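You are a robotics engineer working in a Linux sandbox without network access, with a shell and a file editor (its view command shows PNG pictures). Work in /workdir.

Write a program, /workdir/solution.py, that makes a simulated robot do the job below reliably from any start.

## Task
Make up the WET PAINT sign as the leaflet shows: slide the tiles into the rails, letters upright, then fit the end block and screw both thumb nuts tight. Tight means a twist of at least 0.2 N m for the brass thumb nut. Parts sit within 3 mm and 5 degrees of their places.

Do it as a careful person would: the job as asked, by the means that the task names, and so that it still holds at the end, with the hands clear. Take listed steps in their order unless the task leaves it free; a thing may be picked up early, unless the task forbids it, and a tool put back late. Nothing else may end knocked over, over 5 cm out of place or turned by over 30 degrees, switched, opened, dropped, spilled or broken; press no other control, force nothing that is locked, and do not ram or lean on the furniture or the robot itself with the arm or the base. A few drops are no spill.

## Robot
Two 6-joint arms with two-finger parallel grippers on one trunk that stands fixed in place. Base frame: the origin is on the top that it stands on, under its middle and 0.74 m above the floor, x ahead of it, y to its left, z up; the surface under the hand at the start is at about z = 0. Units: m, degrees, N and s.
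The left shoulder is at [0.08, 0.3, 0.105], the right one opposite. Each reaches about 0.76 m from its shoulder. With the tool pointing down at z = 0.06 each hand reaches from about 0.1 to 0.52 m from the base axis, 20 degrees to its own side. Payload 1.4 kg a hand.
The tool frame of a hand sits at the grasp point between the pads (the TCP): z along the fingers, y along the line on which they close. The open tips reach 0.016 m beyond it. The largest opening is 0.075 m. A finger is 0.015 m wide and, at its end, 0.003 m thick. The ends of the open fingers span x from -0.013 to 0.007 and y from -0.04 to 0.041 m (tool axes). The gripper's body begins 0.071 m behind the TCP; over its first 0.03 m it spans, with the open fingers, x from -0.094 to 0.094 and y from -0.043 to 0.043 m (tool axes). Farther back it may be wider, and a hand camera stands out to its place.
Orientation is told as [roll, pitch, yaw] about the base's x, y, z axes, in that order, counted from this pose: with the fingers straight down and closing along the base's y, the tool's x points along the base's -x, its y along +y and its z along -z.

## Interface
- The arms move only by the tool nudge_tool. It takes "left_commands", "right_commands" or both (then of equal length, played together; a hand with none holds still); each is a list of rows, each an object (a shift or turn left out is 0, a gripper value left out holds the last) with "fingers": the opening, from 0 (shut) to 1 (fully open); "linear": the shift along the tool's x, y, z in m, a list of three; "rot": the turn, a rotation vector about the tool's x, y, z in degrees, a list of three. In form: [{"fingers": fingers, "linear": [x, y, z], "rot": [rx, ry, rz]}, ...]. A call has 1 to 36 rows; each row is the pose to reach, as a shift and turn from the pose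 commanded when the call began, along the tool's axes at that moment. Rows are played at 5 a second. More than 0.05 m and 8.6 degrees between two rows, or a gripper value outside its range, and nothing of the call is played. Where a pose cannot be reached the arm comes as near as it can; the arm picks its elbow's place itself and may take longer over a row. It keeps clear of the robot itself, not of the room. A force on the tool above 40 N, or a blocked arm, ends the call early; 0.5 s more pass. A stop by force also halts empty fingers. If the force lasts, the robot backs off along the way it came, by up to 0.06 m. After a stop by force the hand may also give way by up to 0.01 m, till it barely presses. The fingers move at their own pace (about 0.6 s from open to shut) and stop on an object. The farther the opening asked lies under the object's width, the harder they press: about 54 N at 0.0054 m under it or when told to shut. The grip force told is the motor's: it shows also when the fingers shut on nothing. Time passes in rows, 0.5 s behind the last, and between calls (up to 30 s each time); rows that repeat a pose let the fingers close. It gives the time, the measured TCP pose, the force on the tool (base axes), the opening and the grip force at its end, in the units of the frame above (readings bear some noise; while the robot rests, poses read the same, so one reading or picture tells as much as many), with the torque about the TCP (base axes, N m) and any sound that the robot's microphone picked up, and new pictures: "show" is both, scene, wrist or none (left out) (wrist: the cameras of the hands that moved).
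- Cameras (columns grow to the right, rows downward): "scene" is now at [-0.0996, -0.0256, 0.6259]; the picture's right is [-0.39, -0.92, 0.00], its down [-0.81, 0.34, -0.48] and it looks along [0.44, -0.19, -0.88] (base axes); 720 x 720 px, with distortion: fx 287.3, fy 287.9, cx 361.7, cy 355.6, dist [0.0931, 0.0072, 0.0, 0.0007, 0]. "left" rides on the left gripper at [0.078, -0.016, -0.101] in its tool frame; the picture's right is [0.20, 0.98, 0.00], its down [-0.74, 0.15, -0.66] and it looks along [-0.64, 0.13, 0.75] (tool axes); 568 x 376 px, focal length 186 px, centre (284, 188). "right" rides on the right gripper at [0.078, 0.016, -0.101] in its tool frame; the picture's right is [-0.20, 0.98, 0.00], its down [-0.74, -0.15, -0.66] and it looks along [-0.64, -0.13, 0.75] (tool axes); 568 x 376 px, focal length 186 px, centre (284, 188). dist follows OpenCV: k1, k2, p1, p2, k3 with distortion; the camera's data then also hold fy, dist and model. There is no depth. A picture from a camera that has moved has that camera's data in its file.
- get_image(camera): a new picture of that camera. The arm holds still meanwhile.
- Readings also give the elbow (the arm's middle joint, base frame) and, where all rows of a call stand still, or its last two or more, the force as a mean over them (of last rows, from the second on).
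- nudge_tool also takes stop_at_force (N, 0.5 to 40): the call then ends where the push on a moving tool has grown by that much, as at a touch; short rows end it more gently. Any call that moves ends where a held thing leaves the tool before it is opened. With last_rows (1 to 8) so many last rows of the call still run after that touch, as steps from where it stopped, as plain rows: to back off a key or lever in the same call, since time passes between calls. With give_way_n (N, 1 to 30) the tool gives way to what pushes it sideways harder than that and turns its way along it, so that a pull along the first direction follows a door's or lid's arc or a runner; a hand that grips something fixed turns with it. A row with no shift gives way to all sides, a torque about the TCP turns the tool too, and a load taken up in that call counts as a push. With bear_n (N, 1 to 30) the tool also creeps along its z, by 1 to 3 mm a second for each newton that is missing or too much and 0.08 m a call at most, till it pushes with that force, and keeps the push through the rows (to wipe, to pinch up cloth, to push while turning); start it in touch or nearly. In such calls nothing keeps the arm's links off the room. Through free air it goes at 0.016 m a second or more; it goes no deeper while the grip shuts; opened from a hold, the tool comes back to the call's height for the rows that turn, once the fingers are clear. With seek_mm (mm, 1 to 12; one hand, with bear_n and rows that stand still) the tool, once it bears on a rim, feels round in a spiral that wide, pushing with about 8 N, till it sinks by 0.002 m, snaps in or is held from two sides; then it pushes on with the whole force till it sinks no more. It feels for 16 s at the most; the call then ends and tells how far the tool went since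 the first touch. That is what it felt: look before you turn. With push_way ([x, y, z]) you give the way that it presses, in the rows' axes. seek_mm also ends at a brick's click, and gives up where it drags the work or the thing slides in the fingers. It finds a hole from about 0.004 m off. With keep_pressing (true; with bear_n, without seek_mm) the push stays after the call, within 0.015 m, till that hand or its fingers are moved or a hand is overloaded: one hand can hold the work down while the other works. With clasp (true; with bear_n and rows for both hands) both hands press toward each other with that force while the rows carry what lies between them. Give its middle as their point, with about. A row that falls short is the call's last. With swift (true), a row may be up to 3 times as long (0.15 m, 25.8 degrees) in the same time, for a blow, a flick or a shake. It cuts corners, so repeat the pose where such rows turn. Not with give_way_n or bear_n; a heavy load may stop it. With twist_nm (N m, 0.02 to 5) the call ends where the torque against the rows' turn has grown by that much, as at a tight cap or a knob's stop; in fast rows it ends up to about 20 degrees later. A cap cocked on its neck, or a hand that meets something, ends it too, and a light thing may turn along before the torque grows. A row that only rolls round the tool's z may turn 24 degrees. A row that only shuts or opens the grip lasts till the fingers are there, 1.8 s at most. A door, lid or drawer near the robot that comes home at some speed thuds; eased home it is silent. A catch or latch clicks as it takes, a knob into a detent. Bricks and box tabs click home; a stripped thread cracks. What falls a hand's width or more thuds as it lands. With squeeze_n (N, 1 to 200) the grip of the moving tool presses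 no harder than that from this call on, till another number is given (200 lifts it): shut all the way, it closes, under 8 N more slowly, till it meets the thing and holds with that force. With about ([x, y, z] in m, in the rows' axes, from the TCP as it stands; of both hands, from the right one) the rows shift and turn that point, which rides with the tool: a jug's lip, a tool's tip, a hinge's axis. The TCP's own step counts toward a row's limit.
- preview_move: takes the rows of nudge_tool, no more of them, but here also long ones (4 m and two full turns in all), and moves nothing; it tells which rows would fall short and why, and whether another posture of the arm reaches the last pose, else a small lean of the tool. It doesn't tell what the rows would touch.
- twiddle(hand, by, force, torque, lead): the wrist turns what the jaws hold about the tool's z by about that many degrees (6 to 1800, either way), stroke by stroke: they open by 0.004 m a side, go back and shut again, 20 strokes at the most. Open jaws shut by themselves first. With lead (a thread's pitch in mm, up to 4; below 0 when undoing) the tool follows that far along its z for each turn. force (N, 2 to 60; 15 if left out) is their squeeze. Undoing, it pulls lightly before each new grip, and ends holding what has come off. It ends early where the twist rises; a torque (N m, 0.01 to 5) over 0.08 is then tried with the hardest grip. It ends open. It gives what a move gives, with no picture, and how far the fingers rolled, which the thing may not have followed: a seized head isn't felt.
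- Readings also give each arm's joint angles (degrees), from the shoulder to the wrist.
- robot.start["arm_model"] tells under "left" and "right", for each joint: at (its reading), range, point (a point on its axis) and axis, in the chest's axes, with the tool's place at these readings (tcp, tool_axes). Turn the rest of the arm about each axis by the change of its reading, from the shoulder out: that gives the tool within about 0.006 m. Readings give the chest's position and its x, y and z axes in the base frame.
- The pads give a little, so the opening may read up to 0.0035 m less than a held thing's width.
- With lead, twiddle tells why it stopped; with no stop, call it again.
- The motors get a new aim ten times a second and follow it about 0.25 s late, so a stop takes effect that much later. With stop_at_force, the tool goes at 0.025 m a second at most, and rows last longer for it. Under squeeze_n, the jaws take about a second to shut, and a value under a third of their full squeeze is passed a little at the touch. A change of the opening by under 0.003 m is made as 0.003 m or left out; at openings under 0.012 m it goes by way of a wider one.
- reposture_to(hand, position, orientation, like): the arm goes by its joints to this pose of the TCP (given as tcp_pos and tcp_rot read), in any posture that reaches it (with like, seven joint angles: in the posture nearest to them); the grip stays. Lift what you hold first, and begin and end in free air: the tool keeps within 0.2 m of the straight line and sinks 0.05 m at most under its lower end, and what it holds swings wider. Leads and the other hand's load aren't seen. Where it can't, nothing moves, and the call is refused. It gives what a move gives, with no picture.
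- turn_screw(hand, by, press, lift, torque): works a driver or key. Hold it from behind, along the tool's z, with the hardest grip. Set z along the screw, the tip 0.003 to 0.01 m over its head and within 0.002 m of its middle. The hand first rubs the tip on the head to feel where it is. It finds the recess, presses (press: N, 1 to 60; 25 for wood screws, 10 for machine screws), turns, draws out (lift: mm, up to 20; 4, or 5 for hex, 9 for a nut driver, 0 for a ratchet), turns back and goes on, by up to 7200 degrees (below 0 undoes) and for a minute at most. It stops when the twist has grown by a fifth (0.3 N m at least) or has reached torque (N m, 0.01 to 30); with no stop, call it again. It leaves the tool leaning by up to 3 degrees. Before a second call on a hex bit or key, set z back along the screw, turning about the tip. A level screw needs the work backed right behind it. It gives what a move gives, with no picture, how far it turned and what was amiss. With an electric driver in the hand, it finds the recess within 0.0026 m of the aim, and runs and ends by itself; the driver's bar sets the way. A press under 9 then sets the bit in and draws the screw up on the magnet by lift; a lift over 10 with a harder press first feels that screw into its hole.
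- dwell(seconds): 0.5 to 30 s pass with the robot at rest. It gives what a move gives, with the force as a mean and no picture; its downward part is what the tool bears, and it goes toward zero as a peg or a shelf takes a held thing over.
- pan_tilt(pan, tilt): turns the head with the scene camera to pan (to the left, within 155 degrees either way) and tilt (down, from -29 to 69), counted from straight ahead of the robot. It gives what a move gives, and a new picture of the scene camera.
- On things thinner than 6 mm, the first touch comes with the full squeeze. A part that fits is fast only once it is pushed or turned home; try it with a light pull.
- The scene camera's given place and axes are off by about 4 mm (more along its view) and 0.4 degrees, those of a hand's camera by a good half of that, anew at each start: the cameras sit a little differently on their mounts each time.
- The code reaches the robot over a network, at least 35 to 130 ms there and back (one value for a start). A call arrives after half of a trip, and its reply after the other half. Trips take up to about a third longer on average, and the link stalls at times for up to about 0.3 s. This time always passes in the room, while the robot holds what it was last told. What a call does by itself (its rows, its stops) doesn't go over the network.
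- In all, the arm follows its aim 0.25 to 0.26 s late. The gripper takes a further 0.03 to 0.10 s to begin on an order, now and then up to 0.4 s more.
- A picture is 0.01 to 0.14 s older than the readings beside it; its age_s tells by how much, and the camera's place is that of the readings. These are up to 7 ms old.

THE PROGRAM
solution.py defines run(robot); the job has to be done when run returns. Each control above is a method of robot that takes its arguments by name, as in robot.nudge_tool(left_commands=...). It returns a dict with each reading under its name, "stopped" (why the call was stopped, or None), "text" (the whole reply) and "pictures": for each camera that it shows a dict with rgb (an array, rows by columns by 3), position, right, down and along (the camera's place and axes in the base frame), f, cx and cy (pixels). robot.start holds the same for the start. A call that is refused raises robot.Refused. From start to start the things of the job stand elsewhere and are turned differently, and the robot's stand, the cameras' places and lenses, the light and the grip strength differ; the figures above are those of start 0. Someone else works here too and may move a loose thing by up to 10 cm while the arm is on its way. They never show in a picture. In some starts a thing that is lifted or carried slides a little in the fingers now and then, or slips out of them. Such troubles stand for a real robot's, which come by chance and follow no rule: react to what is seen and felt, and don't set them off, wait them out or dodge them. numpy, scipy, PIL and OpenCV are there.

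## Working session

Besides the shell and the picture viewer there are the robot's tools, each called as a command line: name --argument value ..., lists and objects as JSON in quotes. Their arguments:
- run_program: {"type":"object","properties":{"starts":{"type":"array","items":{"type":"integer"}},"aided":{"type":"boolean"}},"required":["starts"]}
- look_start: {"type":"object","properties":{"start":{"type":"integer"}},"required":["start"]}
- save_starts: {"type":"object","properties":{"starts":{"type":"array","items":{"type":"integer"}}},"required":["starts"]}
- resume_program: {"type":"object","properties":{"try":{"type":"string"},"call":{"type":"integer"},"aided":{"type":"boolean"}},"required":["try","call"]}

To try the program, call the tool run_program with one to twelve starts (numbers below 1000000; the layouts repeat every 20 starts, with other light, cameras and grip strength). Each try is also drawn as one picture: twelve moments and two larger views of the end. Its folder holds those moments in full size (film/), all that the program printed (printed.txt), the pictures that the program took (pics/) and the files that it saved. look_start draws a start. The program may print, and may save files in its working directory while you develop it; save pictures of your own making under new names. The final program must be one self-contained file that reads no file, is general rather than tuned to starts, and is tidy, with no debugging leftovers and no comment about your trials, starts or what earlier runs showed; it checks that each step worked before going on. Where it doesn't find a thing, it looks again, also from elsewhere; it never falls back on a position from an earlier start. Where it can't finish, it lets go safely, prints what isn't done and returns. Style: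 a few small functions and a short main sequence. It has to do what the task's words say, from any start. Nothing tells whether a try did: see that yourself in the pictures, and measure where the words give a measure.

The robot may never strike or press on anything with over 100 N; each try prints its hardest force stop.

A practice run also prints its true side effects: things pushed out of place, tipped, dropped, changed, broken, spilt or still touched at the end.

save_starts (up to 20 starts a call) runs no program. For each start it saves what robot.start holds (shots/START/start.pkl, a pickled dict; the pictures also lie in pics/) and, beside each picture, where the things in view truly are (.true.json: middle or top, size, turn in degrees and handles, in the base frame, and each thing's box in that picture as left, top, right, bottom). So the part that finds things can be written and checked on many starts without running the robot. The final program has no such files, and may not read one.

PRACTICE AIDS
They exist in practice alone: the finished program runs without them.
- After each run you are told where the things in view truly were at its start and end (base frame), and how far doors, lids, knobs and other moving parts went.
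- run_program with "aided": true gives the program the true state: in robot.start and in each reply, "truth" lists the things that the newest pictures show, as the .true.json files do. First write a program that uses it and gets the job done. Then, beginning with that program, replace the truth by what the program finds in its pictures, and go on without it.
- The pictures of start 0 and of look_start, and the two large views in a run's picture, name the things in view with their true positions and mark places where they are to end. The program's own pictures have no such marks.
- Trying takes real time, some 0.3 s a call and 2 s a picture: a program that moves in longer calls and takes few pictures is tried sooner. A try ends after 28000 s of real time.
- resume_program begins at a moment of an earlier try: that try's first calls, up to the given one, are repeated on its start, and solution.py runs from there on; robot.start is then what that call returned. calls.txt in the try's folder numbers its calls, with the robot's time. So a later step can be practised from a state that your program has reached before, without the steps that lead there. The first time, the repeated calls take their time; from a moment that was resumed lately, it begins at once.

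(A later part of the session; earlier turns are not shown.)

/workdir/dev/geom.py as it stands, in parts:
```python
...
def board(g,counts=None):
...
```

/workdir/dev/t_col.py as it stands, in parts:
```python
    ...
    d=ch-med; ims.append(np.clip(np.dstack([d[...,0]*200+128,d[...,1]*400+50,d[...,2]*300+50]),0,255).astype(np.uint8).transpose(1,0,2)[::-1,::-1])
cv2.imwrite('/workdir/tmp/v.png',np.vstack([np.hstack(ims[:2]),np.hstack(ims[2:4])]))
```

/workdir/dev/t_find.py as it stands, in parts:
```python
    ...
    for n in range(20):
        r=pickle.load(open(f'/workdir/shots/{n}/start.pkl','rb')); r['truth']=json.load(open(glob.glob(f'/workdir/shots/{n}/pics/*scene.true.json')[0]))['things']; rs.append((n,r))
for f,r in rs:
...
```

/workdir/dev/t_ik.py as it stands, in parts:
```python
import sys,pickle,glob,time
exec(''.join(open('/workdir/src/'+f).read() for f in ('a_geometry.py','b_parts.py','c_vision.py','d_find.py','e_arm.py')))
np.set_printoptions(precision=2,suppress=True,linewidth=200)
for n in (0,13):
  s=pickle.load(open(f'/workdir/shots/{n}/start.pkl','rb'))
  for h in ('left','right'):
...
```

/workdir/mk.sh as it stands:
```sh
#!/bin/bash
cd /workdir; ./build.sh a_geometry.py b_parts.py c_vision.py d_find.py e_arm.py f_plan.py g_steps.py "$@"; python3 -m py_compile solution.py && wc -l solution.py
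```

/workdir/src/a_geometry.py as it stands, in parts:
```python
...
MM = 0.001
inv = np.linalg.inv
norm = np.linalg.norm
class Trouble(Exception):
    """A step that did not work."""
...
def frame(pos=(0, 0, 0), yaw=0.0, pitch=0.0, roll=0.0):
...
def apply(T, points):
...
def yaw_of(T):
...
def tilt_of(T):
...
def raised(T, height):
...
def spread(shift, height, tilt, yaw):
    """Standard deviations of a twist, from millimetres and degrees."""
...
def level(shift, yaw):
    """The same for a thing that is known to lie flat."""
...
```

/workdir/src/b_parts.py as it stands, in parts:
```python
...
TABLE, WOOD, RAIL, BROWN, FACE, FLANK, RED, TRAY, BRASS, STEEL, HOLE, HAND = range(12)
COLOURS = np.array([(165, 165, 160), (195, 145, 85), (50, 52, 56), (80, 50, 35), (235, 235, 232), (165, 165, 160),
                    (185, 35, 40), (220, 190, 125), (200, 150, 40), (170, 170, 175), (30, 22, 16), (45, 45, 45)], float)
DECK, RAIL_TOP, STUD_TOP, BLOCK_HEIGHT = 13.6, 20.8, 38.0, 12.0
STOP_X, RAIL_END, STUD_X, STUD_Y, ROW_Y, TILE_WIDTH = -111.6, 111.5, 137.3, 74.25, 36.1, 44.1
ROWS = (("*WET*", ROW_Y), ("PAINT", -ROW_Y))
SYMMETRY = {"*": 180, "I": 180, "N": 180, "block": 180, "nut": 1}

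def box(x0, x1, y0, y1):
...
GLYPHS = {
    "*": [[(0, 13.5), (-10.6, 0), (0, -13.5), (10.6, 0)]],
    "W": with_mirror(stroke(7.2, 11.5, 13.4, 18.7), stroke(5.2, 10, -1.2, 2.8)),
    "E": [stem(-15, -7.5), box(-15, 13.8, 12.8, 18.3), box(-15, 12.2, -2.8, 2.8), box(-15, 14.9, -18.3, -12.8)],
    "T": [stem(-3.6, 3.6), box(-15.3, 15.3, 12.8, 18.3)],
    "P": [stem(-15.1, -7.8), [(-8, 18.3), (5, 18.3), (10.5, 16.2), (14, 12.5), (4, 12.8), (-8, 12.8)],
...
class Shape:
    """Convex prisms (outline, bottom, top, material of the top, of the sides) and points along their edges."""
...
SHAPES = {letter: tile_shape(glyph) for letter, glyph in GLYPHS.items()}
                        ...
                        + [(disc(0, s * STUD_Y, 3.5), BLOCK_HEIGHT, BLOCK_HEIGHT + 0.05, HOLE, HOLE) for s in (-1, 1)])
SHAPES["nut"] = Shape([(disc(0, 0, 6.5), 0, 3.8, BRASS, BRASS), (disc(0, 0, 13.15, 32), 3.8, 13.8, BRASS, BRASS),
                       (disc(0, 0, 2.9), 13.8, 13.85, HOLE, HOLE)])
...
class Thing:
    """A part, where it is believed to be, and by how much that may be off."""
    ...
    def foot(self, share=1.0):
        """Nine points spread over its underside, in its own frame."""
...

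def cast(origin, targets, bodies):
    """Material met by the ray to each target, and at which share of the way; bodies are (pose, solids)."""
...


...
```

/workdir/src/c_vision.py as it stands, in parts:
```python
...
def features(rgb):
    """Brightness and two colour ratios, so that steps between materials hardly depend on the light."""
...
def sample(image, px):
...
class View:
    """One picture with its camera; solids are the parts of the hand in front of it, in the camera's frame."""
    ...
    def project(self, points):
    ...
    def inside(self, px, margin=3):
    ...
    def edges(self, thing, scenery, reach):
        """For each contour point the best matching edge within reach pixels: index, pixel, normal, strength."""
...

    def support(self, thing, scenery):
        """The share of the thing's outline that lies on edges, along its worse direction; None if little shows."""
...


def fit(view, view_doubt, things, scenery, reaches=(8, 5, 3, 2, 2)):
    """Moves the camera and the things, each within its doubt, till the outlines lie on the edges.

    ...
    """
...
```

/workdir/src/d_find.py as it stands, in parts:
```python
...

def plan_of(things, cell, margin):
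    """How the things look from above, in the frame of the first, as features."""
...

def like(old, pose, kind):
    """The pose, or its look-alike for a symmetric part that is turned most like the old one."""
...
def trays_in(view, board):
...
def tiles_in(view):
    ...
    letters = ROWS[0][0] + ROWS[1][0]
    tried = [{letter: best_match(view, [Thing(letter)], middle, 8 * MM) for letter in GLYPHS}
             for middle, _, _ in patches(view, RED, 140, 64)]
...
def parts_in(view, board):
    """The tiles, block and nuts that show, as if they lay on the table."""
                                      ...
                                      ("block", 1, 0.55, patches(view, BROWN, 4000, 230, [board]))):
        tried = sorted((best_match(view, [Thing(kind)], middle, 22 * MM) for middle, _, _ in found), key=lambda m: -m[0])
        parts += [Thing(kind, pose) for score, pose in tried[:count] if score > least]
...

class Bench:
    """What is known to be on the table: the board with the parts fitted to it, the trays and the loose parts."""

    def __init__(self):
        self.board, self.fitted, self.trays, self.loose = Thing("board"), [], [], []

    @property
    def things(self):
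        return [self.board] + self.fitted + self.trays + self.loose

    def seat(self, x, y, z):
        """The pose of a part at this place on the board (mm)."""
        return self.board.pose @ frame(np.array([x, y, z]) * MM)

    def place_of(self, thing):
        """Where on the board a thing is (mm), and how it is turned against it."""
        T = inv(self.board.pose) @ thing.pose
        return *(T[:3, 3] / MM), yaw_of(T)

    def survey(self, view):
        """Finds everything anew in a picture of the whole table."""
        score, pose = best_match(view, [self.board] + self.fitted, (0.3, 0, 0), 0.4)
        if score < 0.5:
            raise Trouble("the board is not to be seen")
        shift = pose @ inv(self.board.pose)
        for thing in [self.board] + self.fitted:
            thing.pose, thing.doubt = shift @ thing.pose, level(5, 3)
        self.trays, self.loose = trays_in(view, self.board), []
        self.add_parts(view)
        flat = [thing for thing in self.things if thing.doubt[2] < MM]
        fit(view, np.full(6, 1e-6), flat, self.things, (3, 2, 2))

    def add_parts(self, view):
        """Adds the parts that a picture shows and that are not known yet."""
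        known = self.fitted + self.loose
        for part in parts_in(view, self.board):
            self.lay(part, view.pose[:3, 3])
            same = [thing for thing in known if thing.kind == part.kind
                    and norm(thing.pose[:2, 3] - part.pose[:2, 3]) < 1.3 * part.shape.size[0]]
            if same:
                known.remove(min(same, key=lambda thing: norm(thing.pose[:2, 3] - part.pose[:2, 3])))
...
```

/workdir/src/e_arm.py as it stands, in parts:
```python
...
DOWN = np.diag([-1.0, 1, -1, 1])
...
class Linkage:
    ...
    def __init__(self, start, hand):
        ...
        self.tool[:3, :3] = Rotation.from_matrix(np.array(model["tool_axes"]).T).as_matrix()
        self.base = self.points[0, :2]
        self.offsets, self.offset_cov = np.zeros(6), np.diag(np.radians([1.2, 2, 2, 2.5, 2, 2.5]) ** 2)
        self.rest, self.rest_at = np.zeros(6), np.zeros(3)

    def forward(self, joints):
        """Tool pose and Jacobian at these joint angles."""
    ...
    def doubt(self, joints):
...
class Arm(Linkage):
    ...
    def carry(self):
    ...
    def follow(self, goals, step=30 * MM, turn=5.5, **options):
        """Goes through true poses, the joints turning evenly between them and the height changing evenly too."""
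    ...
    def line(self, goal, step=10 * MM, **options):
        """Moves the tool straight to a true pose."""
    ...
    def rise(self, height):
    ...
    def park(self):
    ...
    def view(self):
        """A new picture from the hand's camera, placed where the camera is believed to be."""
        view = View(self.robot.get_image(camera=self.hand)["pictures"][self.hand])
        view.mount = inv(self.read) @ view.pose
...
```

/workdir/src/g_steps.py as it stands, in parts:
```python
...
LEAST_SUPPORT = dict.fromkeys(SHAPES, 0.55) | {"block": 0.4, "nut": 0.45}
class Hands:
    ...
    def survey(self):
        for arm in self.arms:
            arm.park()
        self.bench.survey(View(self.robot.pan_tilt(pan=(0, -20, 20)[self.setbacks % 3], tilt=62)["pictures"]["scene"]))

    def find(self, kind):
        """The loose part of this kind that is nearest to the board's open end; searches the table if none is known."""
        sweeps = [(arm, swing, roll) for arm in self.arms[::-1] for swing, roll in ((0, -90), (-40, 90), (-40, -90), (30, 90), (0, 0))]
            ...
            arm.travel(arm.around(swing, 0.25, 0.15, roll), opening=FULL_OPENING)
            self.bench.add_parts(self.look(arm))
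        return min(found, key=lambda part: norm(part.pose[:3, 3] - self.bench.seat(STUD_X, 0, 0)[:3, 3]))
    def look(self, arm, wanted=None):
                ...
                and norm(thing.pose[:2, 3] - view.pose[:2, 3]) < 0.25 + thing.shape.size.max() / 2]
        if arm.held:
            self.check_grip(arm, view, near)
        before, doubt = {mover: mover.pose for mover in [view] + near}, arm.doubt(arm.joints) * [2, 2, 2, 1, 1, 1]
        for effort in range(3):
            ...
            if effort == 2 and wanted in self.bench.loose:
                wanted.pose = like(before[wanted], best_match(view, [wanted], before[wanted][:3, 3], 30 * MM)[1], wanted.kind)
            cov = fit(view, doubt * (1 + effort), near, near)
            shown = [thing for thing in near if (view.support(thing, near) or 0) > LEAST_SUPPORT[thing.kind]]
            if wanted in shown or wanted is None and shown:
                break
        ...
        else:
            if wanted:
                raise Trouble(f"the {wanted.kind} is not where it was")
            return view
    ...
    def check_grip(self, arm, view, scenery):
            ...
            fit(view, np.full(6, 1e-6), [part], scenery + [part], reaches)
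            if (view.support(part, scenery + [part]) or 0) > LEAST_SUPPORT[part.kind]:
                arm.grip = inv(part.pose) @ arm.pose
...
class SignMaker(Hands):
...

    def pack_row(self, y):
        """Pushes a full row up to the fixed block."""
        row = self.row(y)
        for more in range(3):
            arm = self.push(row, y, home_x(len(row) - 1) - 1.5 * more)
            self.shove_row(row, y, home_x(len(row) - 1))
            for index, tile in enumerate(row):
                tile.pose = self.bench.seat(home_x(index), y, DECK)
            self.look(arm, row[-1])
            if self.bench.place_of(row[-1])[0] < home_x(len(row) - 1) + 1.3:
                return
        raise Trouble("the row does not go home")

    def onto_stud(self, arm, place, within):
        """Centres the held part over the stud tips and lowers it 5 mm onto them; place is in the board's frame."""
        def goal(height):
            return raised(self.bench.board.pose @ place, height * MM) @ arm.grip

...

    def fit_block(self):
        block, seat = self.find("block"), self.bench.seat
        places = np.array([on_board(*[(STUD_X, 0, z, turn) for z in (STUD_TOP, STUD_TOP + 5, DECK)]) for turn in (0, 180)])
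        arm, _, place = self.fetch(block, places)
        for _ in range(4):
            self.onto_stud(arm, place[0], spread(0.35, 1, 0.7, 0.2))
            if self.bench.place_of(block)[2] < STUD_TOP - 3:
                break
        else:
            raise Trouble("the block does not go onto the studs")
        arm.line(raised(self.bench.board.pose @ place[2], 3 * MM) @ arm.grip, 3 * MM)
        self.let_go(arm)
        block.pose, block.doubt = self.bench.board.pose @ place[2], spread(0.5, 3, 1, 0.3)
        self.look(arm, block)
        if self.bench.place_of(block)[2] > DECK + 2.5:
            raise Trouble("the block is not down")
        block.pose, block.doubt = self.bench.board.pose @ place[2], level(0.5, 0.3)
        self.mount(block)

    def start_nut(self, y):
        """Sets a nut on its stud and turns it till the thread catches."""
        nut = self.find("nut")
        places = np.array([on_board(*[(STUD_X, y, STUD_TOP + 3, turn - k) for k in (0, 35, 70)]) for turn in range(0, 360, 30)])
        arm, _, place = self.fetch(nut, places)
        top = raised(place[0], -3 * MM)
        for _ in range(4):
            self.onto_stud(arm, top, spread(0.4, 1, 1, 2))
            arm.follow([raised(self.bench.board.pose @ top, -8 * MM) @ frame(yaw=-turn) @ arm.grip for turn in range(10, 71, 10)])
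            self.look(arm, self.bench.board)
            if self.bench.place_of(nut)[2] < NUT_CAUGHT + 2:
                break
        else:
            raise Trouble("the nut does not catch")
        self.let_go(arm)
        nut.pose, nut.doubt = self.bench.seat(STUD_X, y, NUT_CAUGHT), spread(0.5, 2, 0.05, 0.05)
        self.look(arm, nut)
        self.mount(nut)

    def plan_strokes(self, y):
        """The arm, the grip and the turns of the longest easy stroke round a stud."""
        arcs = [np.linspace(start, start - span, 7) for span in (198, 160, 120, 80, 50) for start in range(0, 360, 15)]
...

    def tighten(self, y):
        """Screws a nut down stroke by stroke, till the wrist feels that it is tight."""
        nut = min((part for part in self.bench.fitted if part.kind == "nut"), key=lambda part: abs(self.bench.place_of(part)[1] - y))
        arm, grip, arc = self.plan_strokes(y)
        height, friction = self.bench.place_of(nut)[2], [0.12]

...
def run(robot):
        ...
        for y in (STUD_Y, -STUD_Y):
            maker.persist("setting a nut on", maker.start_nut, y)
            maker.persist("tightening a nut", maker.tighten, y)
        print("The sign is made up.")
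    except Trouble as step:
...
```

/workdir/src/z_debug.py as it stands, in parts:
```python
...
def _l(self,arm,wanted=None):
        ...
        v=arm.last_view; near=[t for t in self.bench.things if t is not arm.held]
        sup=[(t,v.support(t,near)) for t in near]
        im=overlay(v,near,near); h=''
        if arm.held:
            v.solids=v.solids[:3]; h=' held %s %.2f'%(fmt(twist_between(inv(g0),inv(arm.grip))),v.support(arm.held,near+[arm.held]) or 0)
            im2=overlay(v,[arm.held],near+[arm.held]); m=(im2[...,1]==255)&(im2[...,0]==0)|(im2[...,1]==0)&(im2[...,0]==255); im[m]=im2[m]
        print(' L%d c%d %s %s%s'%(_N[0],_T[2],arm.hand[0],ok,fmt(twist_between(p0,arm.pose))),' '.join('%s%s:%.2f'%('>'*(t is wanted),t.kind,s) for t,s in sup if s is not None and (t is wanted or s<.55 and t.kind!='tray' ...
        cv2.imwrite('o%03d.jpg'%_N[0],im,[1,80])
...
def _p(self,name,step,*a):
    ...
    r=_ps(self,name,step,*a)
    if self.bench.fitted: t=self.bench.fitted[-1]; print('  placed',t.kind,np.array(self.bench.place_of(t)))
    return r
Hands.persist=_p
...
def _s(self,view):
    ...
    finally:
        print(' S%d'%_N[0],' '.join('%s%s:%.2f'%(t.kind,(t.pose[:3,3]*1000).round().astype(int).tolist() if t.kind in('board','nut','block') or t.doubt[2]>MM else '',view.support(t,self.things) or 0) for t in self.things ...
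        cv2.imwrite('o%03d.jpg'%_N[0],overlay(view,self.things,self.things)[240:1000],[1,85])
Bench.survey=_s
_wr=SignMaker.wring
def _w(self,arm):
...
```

```bash
cd /workdir; cat > dev/t_leaf.py <<'E'
import sys,pickle,glob,json
exec(''.join(open('/workdir/src/'+f).read() for f in ('a_geometry.py','b_parts.py','c_vision.py','d_find.py')))
from scipy.optimize import least_squares
np.set_printoptions(precision=3,suppress=True)
j=json.load(open('/workdir/runs/015_start33/pics/005_scene.json')); j['rgb']=cv2.imread('/workdir/runs/015_start33/pics/005_scene.png')[:,:,::-1]
print({k:v for k,v in j.items() if k!='rgb'})
v=View(j)
def px(x,y): return np.array([x/2-.25,(y+240)/2-.25])
def f(p):
    T=frame((p[0],p[1],0),p[2],p[3]); w=p[4]
    pts=apply(T,[(0,w/2,0),(0,-w/2,0),(0,w/2,p[5]),(0,-w/2,p[6])])
    return (v.project(pts)-np.array([px(702,255),px(1055,257),px(700,0),px(1133,0)])).ravel()
r=least_squares(f,[.5,-.1,0,20,.4,.3,.3]); print(r.x,r.fun)
ims=[]
for n in range(20):
    r=pickle.load(open(f'/workdir/shots/{n}/start.pkl','rb')); T=json.load(open(glob.glob(f'/workdir/shots/{n}/pics/*scene.true.json')[0]))['things']
    v=View(r['pictures']['scene'])
    grid=np.dstack(np.meshgrid(np.arange(700,200,-2.5),np.arange(450,-550,-2.5),[0],indexing='ij'))*MM
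    ch=sample(v.rgb,v.project(grid)); ch[~v.inside(v.project(grid))]=0; ch=np.ascontiguousarray(ch[:,:,::-1].astype(np.uint8))
    for x in (.4,.5,.6): ch[int((.7-x)/.0025),::4]=(0,0,255)
    cv2.putText(ch,str(n),(3,16),0,.6,(0,255,255),2); ims.append(ch)
cv2.imwrite('/workdir/tmp/v.png',np.vstack([np.hstack(ims[k:k+4]) for k in range(0,20,4)]))
E
python3 dev/t_leaf.py
```

```text
{'position': [-0.095, 0.0, 0.6253], 'right': [0.0007, -1.0, 0.0], 'down': [-0.8821, -0.0006, -0.471], 'along': [0.471, 0.0003, -0.8821], 'f': 341.9, 'cx': 361.7, 'cy': 355.6, 'fy': 342.5, 'dist': [0.0931, 0.0072, 0.0, 0.0007, 0], 'model': 'radial', 'age_s': 0.047}
[ 0.535 -0.186 -1.358 29.803  0.425  0.247  0.241] [-0.124  0.053 -0.013 -0.055  0.1   -0.001  0.01   0.003]
```

View /workdir/tmp/v.png

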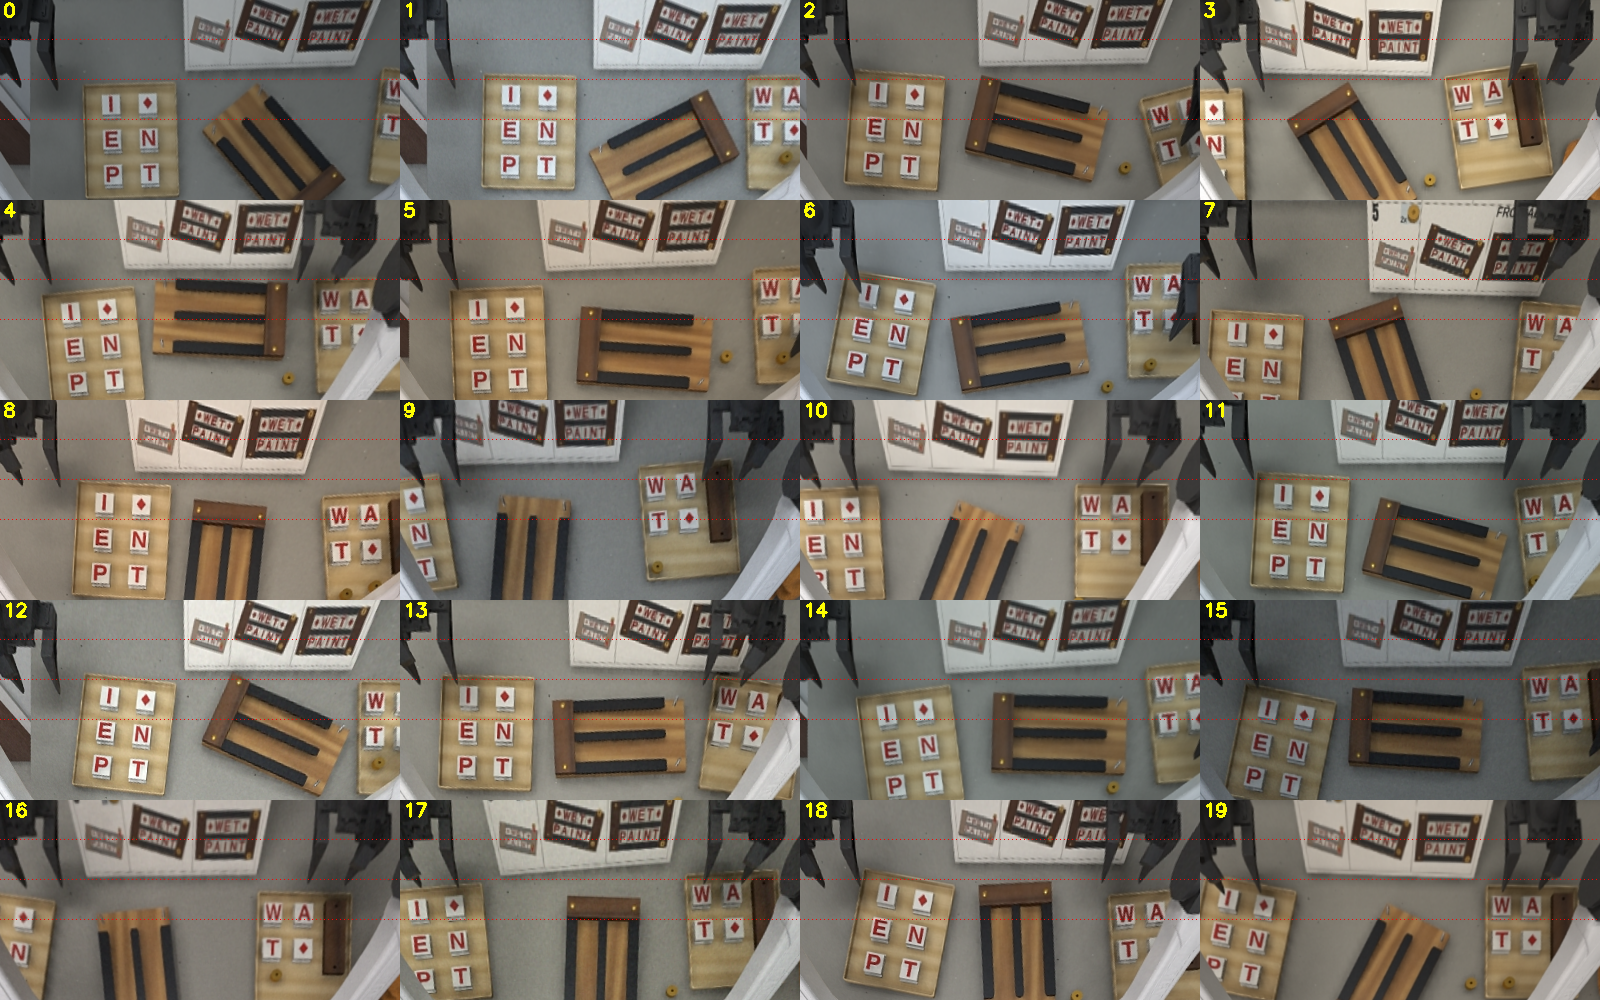

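```bash
cd /workdir; cp -r src src_v1; python3 - <<'E'
import re
def sub(f,a,b,n=1):
    s=open('src/'+f).read(); assert s.count(a)>=1,(f,a); 
    if n==1: assert s.count(a)==1,(f,a,s.count(a))
    open('src/'+f,'w').write(s.replace(a,b))
# ---- parts
sub('b_parts.py','''SYMMETRY = {''','''STOCK = list(ROWS[0][0] + ROWS[1][0]) + ["block", "nut", "nut"]
SYMMETRY = {''')
sub('b_parts.py','''def cast(origin''','''def joined(base, parts):
    """The shape of a thing with the parts that lie on it."""
    prisms = list(base.shape.prisms)
    for part in parts:
        T = inv(base.pose) @ part.pose
        x, y, z = T[:3, 3] / MM
        prisms += [(outline @ T[:2, :2].T + (x, y), z0 + z, z1 + z, top, side)
                   for outline, z0, z1, top, side in part.shape.prisms]
    return Shape(prisms, 4)


def cast(origin''')
sub('b_parts.py','''SHAPES["nut"] =''','''SHAPES["shadow"] = Shape([(box(-2.1, 2.1, -88, 88), 0, 0.05, HOLE, HOLE)])
SHAPES["nut"] =''')
# ---- vision
s=open('src/c_vision.py').read()
a=s.index('    def support('); b=s.index('def fit(')
s=s[:a]+'''    def support(self, things, scenery):
        """The share of the things' outlines that lies on edges, along the worse direction; 0 if little shows."""
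        met, across = np.zeros(0, bool), np.zeros(0, bool)
        for thing in things:
            index, target, normals, strength = self.edges(thing, scenery, 2)
            miss = ((target - self.project(apply(thing.pose, thing.shape.points[index]))) * normals).sum(1)
            met = np.r_[met, (abs(miss) < 1.2) & (strength > 0.15)]
            across = np.r_[across, abs(thing.shape.tangents[index, 0]) < 0.7]
        shares = [part.mean() for part in (met[across], met[~across]) if len(part) >= 25]
        return min(shares + [met.mean()]) if len(met) >= 15 else 0


'''+s[b:]
open('src/c_vision.py','w').write(s)
# ---- find
s=open('src/d_find.py').read()
a=s.index('def plan_of('); b=s.index('def like(')
s=s[:a]+'''def plan_of(shape, cell, margin):
    """How a shape looks from above, as features."""
    half = np.round((shape.size[:2] / 2 + margin) / cell).astype(int)
    fine = np.zeros((*(4 * (2 * half[::-1] + 1)), 3), np.float32)
    fine[:] = (COLOURS[TABLE] + COLOURS[TRAY]) / 2
    for outline, _, _, top, _ in sorted(shape.prisms, key=lambda prism: prism[2]):
        corners = (np.array(outline) * MM / cell + half) * 4 + 1.5
        cv2.fillPoly(fine, [corners.round().astype(np.int32)], COLOURS[top].tolist())
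    coarse = cv2.resize(fine, None, fx=0.25, fy=0.25, interpolation=cv2.INTER_AREA)
    return features(cv2.GaussianBlur(coarse, (0, 0), 0.6))


def best_match(view, kind, centre, radius, shape=None):
    """Score and pose where a thing of this kind fits best about a centre."""
    shape = shape or SHAPES[kind]
    cell, height = max(2 * MM, shape.size.max() / 70), {"block": 6, "nut": 9, "board": 17}.get(kind, 12) * MM
    plan = plan_of(shape, cell, 0 if kind in GLYPHS else 7 * MM)
    steps, half = int(radius / cell), np.array(plan.shape[1::-1]) // 2
    grid = np.dstack(np.meshgrid(*[np.arange(-steps - h, steps + h + 1) * cell for h in half], [height]))
    grain = np.random.default_rng(0).normal(0, 0.02, grid.shape).astype(np.float32)
    found = []
    for yaw in np.arange(0, SYMMETRY.get(kind, 360), 5) - 180:
        chart = sample(view.feat, view.project(apply(frame(centre, yaw), grid))) + grain
        _, score, _, at = cv2.minMaxLoc(cv2.matchTemplate(chart, plan, cv2.TM_CCOEFF_NORMED))
        found.append((score, frame(centre, yaw) @ frame((*(np.array(at) - steps) * cell, 0))))
    return max(found, key=lambda match: match[0])


'''+s[b:]
s=s.replace('best_match(view, [Thing(letter)],','best_match(view, letter,').replace('best_match(view, [Thing(kind)],','best_match(view, kind,')
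a=s.index('class Bench:')
s=s[:a]+'''class Bench:
    """What is known to be on the table.

    Parts go from loose to fitted (on the board, still movable) to fixed (one body with the board).
    """

    def __init__(self):
        self.board, self.trays, self.loose, self.fitted, self.fixed = Thing("board"), [], [], [], []

    @property
    def things(self):
        return [self.board] + self.fitted + self.trays + self.loose

    def seat(self, x, y, z):
        """The pose of a part at this place on the board (mm)."""
        return self.board.pose @ frame(np.array([x, y, z]) * MM)

    def place_of(self, thing):
        """Where on the board a thing is (mm), and how it is turned against it."""
        T = inv(self.board.pose) @ thing.pose
        return *(T[:3, 3] / MM), yaw_of(T)

    def fix(self, parts):
        self.board.shape = joined(self.board, parts)
        self.fixed += [(part.kind, inv(self.board.pose) @ part.pose) for part in parts]
        self.loose, self.fitted = ([part for part in group if part not in parts] for group in (self.loose, self.fitted))

    def survey(self, view):
        """Finds everything anew in a picture of the whole table; parts that it does not show stay as they were."""
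        score, pose = best_match(view, "board", (0.3, 0, 0), 0.4, joined(self.board, self.fitted))
        if score < 0.5:
            raise Trouble("the board is not to be seen")
        shift = pose @ inv(self.board.pose)
        for thing in [self.board] + self.fitted:
            thing.pose, thing.doubt = shift @ thing.pose, level(5, 3)
        earlier, self.loose, self.trays = self.loose, [], trays_in(view, self.board)
        self.add_seen(view)
        fit(view, np.full(6, 1e-6), [thing for thing in self.things if thing.doubt[2] < MM], self.things, (3, 2, 2))
        self.add(earlier)

    def add_seen(self, view):
        parts = parts_in(view, self.board)
        for part in parts:
            self.lay(part, view.pose[:3, 3])
        self.add(parts)

    def add(self, parts):
        """Adds those of the parts that are not known yet."""
        known = self.loose + self.fitted + [Thing(kind, self.board.pose @ place) for kind, place in self.fixed]
        kinds = [thing.kind for thing in known]
        for part in parts:
            gaps = {thing: norm(thing.pose[:2, 3] - part.pose[:2, 3]) for thing in known if thing.kind == part.kind}
            if min(gaps.values(), default=np.inf) < 1.3 * part.shape.size[0]:
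                known.remove(min(gaps, key=gaps.get))
            elif kinds.count(part.kind) < STOCK.count(part.kind):
                self.loose.append(part)
                kinds.append(part.kind)

    def lay(self, part, eye):
        """Moves a part along the line of sight, from the table onto what lies under it."""
        sky = part.pose[:3, 3] + (0, 0, 1)
        bodies = [(thing.pose, thing.shape.solids) for thing in [self.board] + self.trays]
        heights = 1 - np.minimum(cast(sky, apply(part.pose, part.foot(0.5)), bodies)[1], 1)
        part.pose = frame((eye - part.pose[:3, 3]) * np.median(heights) / eye[2]) @ part.pose
        if np.median(heights) > 6 * MM:
            part.doubt = spread(6, 5, 6, 4)
'''
open('src/d_find.py','w').write(s)
# ---- arm
sub('e_arm.py','''        self.base = self.points[0, :2]
''','''        self.base = self.points[0, :2]
        self.forget()

    def forget(self):
''')
# ---- steps
s=open('src/g_steps.py').read()
s=s.replace('''        for arm in self.arms:
            arm.park()
        self.bench.survey(''','''        for arm in self.arms:
            if self.setbacks > 1:
                arm.forget()
                arm.carry()
            arm.park()
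        self.bench.survey(''')
s=s.replace('self.bench.add_parts(','self.bench.add_seen(')
s=s.replace('best_match(view, [wanted], before[wanted][:3, 3], 30 * MM)','best_match(view, wanted.kind, before[wanted][:3, 3], 40 * MM)')
s=s.replace('''(view.support(thing, near) or 0) > LEAST_SUPPORT[thing.kind]]
            if wanted in shown or wanted is None and shown:''','''view.support([thing], near) > LEAST_SUPPORT[thing.kind]]
            if wanted in shown or wanted is None and view.support(near, near) > 0.6:''')
s=s.replace('''            if wanted:
                raise Trouble(f"the {wanted.kind} is not where it was")''','''            if wanted in self.bench.loose:
                self.bench.loose.remove(wanted)
            if wanted:
                raise Trouble(f"the {wanted.kind} is not where it was")''')
s=s.replace('(view.support(part, scenery + [part]) or 0) >','view.support([part], scenery + [part]) >')
s=s.replace('''            if arm.held:
                with contextlib.suppress(Trouble):
                    arm.rise(15 * MM)''','''            if arm.came_from is None:
                arm.held = None
            if arm.held:
                with contextlib.suppress(Trouble):
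                    arm.rise(15 * MM)''')
a=s.index('    def pack_row('); b=s.index('    def onto_stud(')
s=s[:a]+'''    def pack_row(self, y):
        """Pushes a full row up to the fixed block."""
        row = self.row(y)
        for more in (2, 3.5, 5):
            arm = self.push(row, y, home_x(len(row) - 1) - more)
            for index, tile in enumerate(row):
                tile.pose = self.bench.seat(home_x(index), y, DECK)
            self.look(arm, row[-1])
            if self.bench.place_of(row[-1])[0] < home_x(len(row) - 1) + 1.3:
                break
        else:
            raise Trouble("the row does not go home")
        for index, tile in enumerate(row):
            tile.pose = self.bench.seat(home_x(index), y, DECK)
        self.bench.fix(row)

'''+s[b:]
a=s.index('    def fit_block('); b=s.index('    def plan_strokes(')
s=s[:a]+'''    def fit_block(self):
        block, seat = self.find("block"), self.bench.seat
        places = np.array([on_board(*[(STUD_X, 0, z, turn) for z in (STUD_TOP, STUD_TOP + 5, DECK)]) for turn in (0, 180)])
        arm, _, place = self.fetch(block, places)
        for _ in range(4):
            self.onto_stud(arm, place[0], spread(0.35, 1, 0.7, 0.2))
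            if self.bench.place_of(block)[2] < STUD_TOP - 3:
                break
        else:
            raise Trouble("the block does not go onto the studs")
        arm.came_from = None
        arm.line(raised(self.bench.board.pose @ place[2], 3 * MM) @ arm.grip, 3 * MM)
        self.let_go(arm)
        self.bench.board.shape = joined(self.bench.board, [Thing("shadow", seat(RAIL_END - 0.5, 0, DECK))])
        block.pose, block.doubt = self.bench.board.pose @ place[2], spread(0.5, 3, 1, 0.3)
        self.look(arm, block)
        x, y, z, turn = self.bench.place_of(block)
        if z > DECK + 2.5:
            raise Trouble("the block is not down")
        block.pose = seat(x, y, DECK) @ frame(yaw=turn)
        self.bench.fix([block])

    def fit_nut(self, y):
        started = [part for part in self.bench.loose if part.kind == "nut"
                   and norm(np.subtract(self.bench.place_of(part)[:2], (STUD_X, y))) < 10]
        nut = started[0] if started else self.start_nut(y)
        self.tighten(nut, y)
        self.bench.fix([nut])

    def start_nut(self, y):
        """Sets a nut on its stud and turns it till the thread catches."""
        nut = self.find("nut")
        places = np.array([on_board(*[(STUD_X, y, STUD_TOP + 3, turn - k) for k in (0, 35, 70)]) for turn in range(0, 360, 30)])
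        arm, _, place = self.fetch(nut, places)
        top, origin = raised(place[0], -3 * MM), arm.came_from

        def turn(turns, depth):
            arm.follow([raised(self.bench.board.pose @ top, -depth * MM) @ frame(yaw=-k) @ arm.grip for k in turns])

        for _ in range(4):
            self.onto_stud(arm, top, spread(0.4, 1, 1, 2))
            arm.came_from = None
            turn(range(10, 71, 10), 8)
            self.look(arm)
            if self.bench.place_of(nut)[2] < NUT_CAUGHT + 2:
                self.let_go(arm)
                return nut
            turn(range(60, -1, -10), 2)
            arm.came_from = origin
        raise Trouble("the nut does not catch")

'''+s[b:]
s=s.replace('''    def tighten(self, y):''','''    def tighten(self, nut, y):''')
s=s.replace('''        nut = min((part for part in self.bench.fitted if part.kind == "nut"), key=lambda part: abs(self.bench.place_of(part)[1] - y))
''','')
s=s.replace('''height, friction = self.bench.place_of(nut)[2], [0.12]''','''height, friction = np.clip(self.bench.place_of(nut)[2], DECK + BLOCK_HEIGHT, NUT_CAUGHT), [0.12]''')
s=s.replace('''            maker.persist("setting a nut on", maker.start_nut, y)
            maker.persist("tightening a nut", maker.tighten, y)
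''','''            maker.persist("a thumb nut", maker.fit_nut, y)
''')
open('src/g_steps.py','w').write(s)
s=open('src/z_debug.py').read()
s=s.replace('v.support(t,near))','v.support([t],near))').replace('v.support(arm.held,','v.support([arm.held],').replace('view.support(t,self','view.support([t],self')
s=s.replace("if s is not None and (t is wanted or s<.55 and t.kind!='tray'))+h)","if (t is wanted or 0<s<.55 and t.kind!='tray'))+h+''.join(' @%s'%np.array(self.bench.place_of(t)) for t in [arm.held]+self.bench.loose+self.bench.fitted[-1:] if t and (t.kind in('nut','block') or t is wanted) and abs(self.bench.place_of(t)[0]-120)<45 and abs(self.bench.place_of(t)[1])<80))")
s=s.replace("    if self.bench.fitted: t=self.bench.fitted[-1]; print('  placed',t.kind,np.array(self.bench.place_of(t)))\n","")
s=s.replace("_wr=SignMaker.wring","""_pst=SignMaker.plan_strokes
def _pp(self,y):
    arm,grip,arc=_pst(self,y); print(' strokes',arm.hand,'lean %.0f'%tilt_of(grip@DOWN),arc[[0,-1]]); return arm,grip,arc
SignMaker.plan_strokes=_pp
_wr=SignMaker.wring""")
s=s.replace("            snd=[","            if 'twist_nm' in k: print('   stroke twist',r['left_wrist_torque' if 'left_commands' in k else 'right_wrist_torque'][2])\n            snd=[")
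open('src/z_debug.py','w').write(s)
E
./mk.sh z_debug.py; sed -i 's/^    def err/    def err/' dev/t_find.py; python3 dev/t_find.py | cut -c1-220
```

```text
1314 solution.py
start22 16 15 board:4/0 tray:13/0 tray:753/-18 *:9/0 A:9/0 T:7/0 W:8/0 N:1/0 *:1/0 T:1/0 P:2/0 E:2/0 I:1/0 nut:4/0 nut:6/0 block:10/0 (5.2s)
start23 16 15 board:4/0 tray:750/6 tray:5/0 *:5/0 A:6/-1 T:5/0 W:6/0 T:4/0 N:5/-1 *:6/0 P:5/0 E:5/0 I:6/0 nut:4/0 nut:4/0 block:6/0 (5.0s)
start27 16 15 board:3/0 tray:5/0 tray:754/1 A:5/0 *:4/0 W:4/0 T:4/0 N:5/0 *:6/0 T:5/0 E:6/0 I:7/0 P:5/0 nut:4/0 nut:4/0 block:6/0 (5.0s)
start29 16 15 board:5/0 tray:705/-5 tray:7/0 *:2/-1 A:2/0 T:2/0 W:2/-2 T:8/0 N:8/0 *:8/0 P:9/0 E:9/0 I:9/0 nut:4/0 nut:3/0 block:3/0 (5.0s)
start36 16 15 board:10/0 tray:741/7 tray:13/0 A:10/0 *:9/0 W:10/0 T:9/0 *:11/0 N:11/0 T:9/0 I:12/0 E:11/0 P:9/0 nut:7/0 nut:9/0 block:9/0 (5.2s)
start37 16 15 board:4/0 tray:4/0 tray:715/1 *:3/0 A:5/0 T:3/0 W:5/-1 T:6/0 N:7/0 *:7/0 P:7/0 E:8/0 I:8/0 nut:2/0 nut:3/0 block:5/0 (4.9s)
```

run_program --starts '[45,42,43,49]'

```text
start 45: the program ran to its end; ended at 1261 s after 677 calls; force stops 0; side effects: none; picture: runs/016_start45/film.png
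truly, at the start (base frame, m): railed sign board middle [0.32, -0.156, 0.019], turned -94.0 degrees; diamond tile middle [0.423, 0.16, 0.011], turned -88.0 degrees; letter w tile middle [0.469, -0.461, 0.011], turned -87.0 degrees; letter e tile middle [0.334, 0.247, 0.011], turned -88.0 degrees; letter t tile middle [0.251, 0.153, 0.011], turned -88.0 degrees; diamond tile middle [0.387, -0.54, 0.011], turned -87.0 degrees; letter p tile middle [0.248, 0.243, 0.011], turned -88.0 degrees; letter a tile middle [0.473, -0.535, 0.011], turned -87.0 degrees; letter i tile middle [0.419, 0.25, 0.011], turned -88.0 degrees; letter n tile middle [0.337, 0.157, 0.011], turned -88.0 degrees; letter t tile middle [0.383, -0.465, 0.011], turned -87.0 degrees; end block middle [0.42, -0.615, 0.01], turned -87.0 degrees; brass thumb nut middle [0.302, -0.492, 0.011], turned 51.0 degrees; brass thumb nut middle [0.307, -0.357, 0.007], turned -93.0 degrees; tile tray middle [0.335, 0.202, 0.007], turned -88.0 degrees; end block tray middle [0.387, -0.543, 0.007], turned -87.0 degrees
truly, at the end (base frame, m): railed sign board middle [0.322, -0.157, 0.019], turned -93.0 degrees; diamond tile middle [0.354, -0.246, 0.021], turned -93.0 degrees; letter w tile middle [0.361, -0.114, 0.021], turned -93.0 degrees; letter e tile middle [0.358, -0.158, 0.021], turned -93.0 degrees; letter t tile middle [0.282, -0.243, 0.021], turned -93.0 degrees; diamond tile middle [0.363, -0.07, 0.021], turned -93.0 degrees; letter p tile middle [0.291, -0.067, 0.021], turned -93.0 degrees; letter a tile middle [0.289, -0.111, 0.021], turned -93.0 degrees; letter i tile middle [0.286, -0.155, 0.021], turned -93.0 degrees; letter n tile middle [0.284, -0.199, 0.021], turned -93.0 degrees; letter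 t tile middle [0.356, -0.202, 0.021], turned -93.0 degrees; end block middle [0.315, -0.294, 0.02], turned -92.0 degrees; brass thumb nut middle [0.241, -0.29, 0.033], turned 99.0 degrees; brass thumb nut middle [0.389, -0.298, 0.033], turned -38.0 degrees; orange t-shirt middle [0.297, -0.79, 0.035], its own corners (two of the hem, then the upper outer ends) [[0.216, -0.785, 0.002], [0.292, -0.767, 0.001], [0.313, -0.888, 0.001], [0.236, -0.717, 0.003]], the middle of its top edge [0.389, -0.843, 0.002], 17% lying open; end block tray middle [0.387, -0.543, 0.007], turned -87.0 degrees

start 42: the program ran to its end; ended at 1482 s after 868 calls; force stops 0; side effects: none; picture: runs/016_start42/film.png
truly, at the start (base frame, m): railed sign board middle [0.362, -0.144, 0.019], turned -104.0 degrees; diamond tile middle [0.45, 0.154, 0.011], turned -95.0 degrees; letter w tile middle [0.396, -0.449, 0.011], turned -76.0 degrees; letter e tile middle [0.371, 0.251, 0.011], turned -95.0 degrees; letter t tile middle [0.278, 0.169, 0.011], turned -95.0 degrees; diamond tile middle [0.331, -0.543, 0.011], turned -76.0 degrees; letter p tile middle [0.286, 0.258, 0.011], turned -95.0 degrees; letter a tile middle [0.414, -0.521, 0.011], turned -76.0 degrees; letter i tile middle [0.457, 0.244, 0.011], turned -95.0 degrees; letter n tile middle [0.364, 0.162, 0.011], turned -95.0 degrees; letter t tile middle [0.312, -0.47, 0.011], turned -76.0 degrees; end block middle [0.379, -0.61, 0.01], turned -76.0 degrees; brass thumb nut middle [0.27, -0.362, 0.007], turned -42.0 degrees; brass thumb nut middle [0.144, -0.313, 0.007], turned -163.0 degrees; tile tray middle [0.368, 0.206, 0.007], turned -95.0 degrees; end block tray middle [0.332, -0.546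, 0.007], turned -76.0 degrees
truly, at the end (base frame, m): railed sign board middle [0.362, -0.143, 0.019], turned -104.0 degrees; diamond tile middle [0.376, -0.237, 0.021], turned -103.0 degrees; letter w tile middle [0.408, -0.109, 0.021], turned -103.0 degrees; letter e tile middle [0.397, -0.151, 0.021], turned -103.0 degrees; letter t tile middle [0.306, -0.221, 0.021], turned -104.0 degrees; diamond tile middle [0.418, -0.066, 0.021], turned -103.0 degrees; letter p tile middle [0.348, -0.05, 0.021], turned -104.0 degrees; letter a tile middle [0.337, -0.093, 0.021], turned -104.0 degrees; letter i tile middle [0.327, -0.136, 0.021], turned -104.0 degrees; letter n tile middle [0.316, -0.178, 0.021], turned -104.0 degrees; letter t tile middle [0.387, -0.194, 0.021], turned -103.0 degrees; end block middle [0.379, -0.609, 0.01], turned -76.0 degrees; brass thumb nut middle [0.27, -0.362, 0.007], turned -42.0 degrees; brass thumb nut middle [0.144, -0.313, 0.007], turned -163.0 degrees; end block tray middle [0.331, -0.545, 0.007], turned -76.0 degrees; orange t-shirt middle [0.297, -0.79, 0.035], its own corners (two of the hem, then the upper outer ends) [[0.216, -0.785, 0.002], [0.292, -0.767, 0.001], [0.313, -0.888, 0.001], [0.236, -0.717, 0.003]], the middle of its top edge [0.389, -0.843, 0.002], 17% lying open

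start 43: the program ran to its end; ended at 1025 s after 607 calls; force stops 0; side effects: none; picture: runs/016_start43/film.png
truly, at the start (base frame, m): railed sign board middle [0.3, 0.074, 0.019], turned -148.0 degrees; diamond tile middle [0.424, 0.416, 0.011], turned -88.0 degrees; letter w tile middle [0.46, -0.195, 0.011], turned -81.0 degrees; letter e tile middle [0.335, 0.503, 0.011], turned -88.0 degrees; letter t tile middle [0.252, 0.411, 0.011], turned -88.0 degrees; diamond tile middle [0.387, -0.282, 0.011], turned -81.0 degrees; letter p tile middle [0.249, 0.501, 0.011], turned -88.0 degrees; letter a tile middle [0.472, -0.269, 0.011], turned -81.0 degrees; letter i tile middle [0.421, 0.506, 0.011], turned -88.0 degrees; letter n tile middle [0.338, 0.413, 0.011], turned -88.0 degrees; letter t tile middle [0.375, -0.208, 0.011], turned -81.0 degrees; end block middle [0.428, -0.354, 0.01], turned -81.0 degrees; brass thumb nut middle [0.253, -0.116, 0.007], turned 81.0 degrees; brass thumb nut middle [0.069, -0.171, 0.007], turned -136.0 degrees; end block tray middle [0.387, -0.285, 0.007], turned -81.0 degrees; tile tray middle [0.336, 0.458, 0.007], turned -88.0 degrees
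truly, at the end (base frame, m): railed sign board middle [0.3, 0.074, 0.019], turned -148.0 degrees; diamond tile middle [0.245, -0.002, 0.021], turned -148.0 degrees; letter w tile middle [0.357, 0.067, 0.021], turned -148.0 degrees; letter e tile middle [0.32, 0.044, 0.021], turned -148.0 degrees; letter t tile middle [0.252, 0.411, 0.011], turned -88.0 degrees; diamond tile middle [0.395, 0.09, 0.021], turned -148.0 degrees; letter p tile middle [0.215, 0.064, 0.021], turned -148.0 degrees; letter a tile middle [0.155, -0.121, 0.007], turned -118.0 degrees; letter i tile middle [0.421, 0.506, 0.011], turned -88.0 degrees; letter n tile middle [0.338, 0.413, 0.011], turned -88.0 degrees; letter t tile middle [0.282, 0.021, 0.021], turned -148.0 degrees; end block middle [0.428, -0.353, 0.01], turned -81.0 degrees; brass thumb nut middle [0.253, -0.116, 0.007], turned 81.0 degrees; brass thumb nut middle [0.069, -0.171, 0.007], turned -136.0 degrees; orange t-shirt middle [0.297, -0.54, 0.035], its own corners (two of the hem, then the upper outer ends) [[0.216, -0.535, 0.002], [0.292, -0.517, 0.001], [0.313, -0.638, 0.001], [0.236, -0.467, 0.003]], the middle of its top edge [0.389, -0.593, 0.002], 17% lying open; tile tray middle [0.336, 0.458, 0.007], turned -88.0 degrees

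start 49: the program ran to its end; ended at 1177 s after 691 calls; force stops 0; side effects: none; picture: runs/016_start49/film.png
truly, at the start (base frame, m): railed sign board middle [0.279, 0.121, 0.019], turned -5.0 degrees; diamond tile middle [0.437, 0.405, 0.011], turned -81.0 degrees; letter w tile middle [0.465, -0.187, 0.011], turned -85.0 degrees; letter e tile middle [0.338, 0.481, 0.011], turned -81.0 degrees; letter t tile middle [0.267, 0.379, 0.011], turned -81.0 degrees; diamond tile middle [0.386, -0.269, 0.011], turned -85.0 degrees; letter p tile middle [0.253, 0.467, 0.011], turned -81.0 degrees; letter a tile middle [0.471, -0.262, 0.011], turned -85.0 degrees; letter i tile middle [0.423, 0.494, 0.011], turned -81.0 degrees; letter n tile middle [0.352, 0.392, 0.011], turned -81.0 degrees; letter t tile middle [0.38, -0.194, 0.011], turned -85.0 degrees; end block middle [0.421, -0.343, 0.01], turned -85.0 degrees; brass thumb nut middle [0.267, -0.191, 0.011], turned -125.0 degrees; brass thumb nut middle [0.12, -0.132, 0.007], turned -35.0 degrees; end block tray middle [0.386, -0.272, 0.007], turned -85.0 degrees; tile tray middle [0.345, 0.436, 0.007], turned -81.0 degrees
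truly, at the end (base frame, m): railed sign board middle [0.279, 0.121, 0.019], turned -5.0 degrees; diamond tile middle [0.193, 0.164, 0.021], turned -4.0 degrees; letter w tile middle [0.237, 0.161, 0.021], turned -4.0 degrees; letter e tile middle [0.281, 0.157, 0.021], turned -4.0 degrees; letter t tile middle [0.325, 0.153, 0.021], turned -4.0 degrees; diamond tile middle [0.369, 0.15, 0.021], turned -4.0 degrees; letter p tile middle [0.187, 0.093, 0.021], turned -5.0 degrees; letter a tile middle [0.231, 0.089, 0.021], turned -5.0 degrees; letter i tile middle [0.275, 0.085, 0.021], turned -5.0 degrees; letter n tile middle [0.319, 0.081, 0.021], turned -5.0 degrees; letter t tile middle [0.363, 0.078, 0.021], turned -5.0 degrees; end block middle [0.431, -0.341, 0.01], turned -84.0 degrees; brass thumb nut middle [0.267, -0.191, 0.011], turned -125.0 degrees; brass thumb nut middle [0.118, -0.132, 0.007], turned -33.0 degrees; orange t-shirt middle [0.297, -0.54, 0.035], its own corners (two of the hem, then the upper outer ends) [[0.216, -0.535, 0.002], [0.292, -0.517, 0.001], [0.313, -0.638, 0.001], [0.236, -0.467, 0.003]], the middle of its top edge [0.389, -0.593, 0.002], 17% lying open; tile tray middle [0.345, 0.436, 0.007], turned -81.0 degrees
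```

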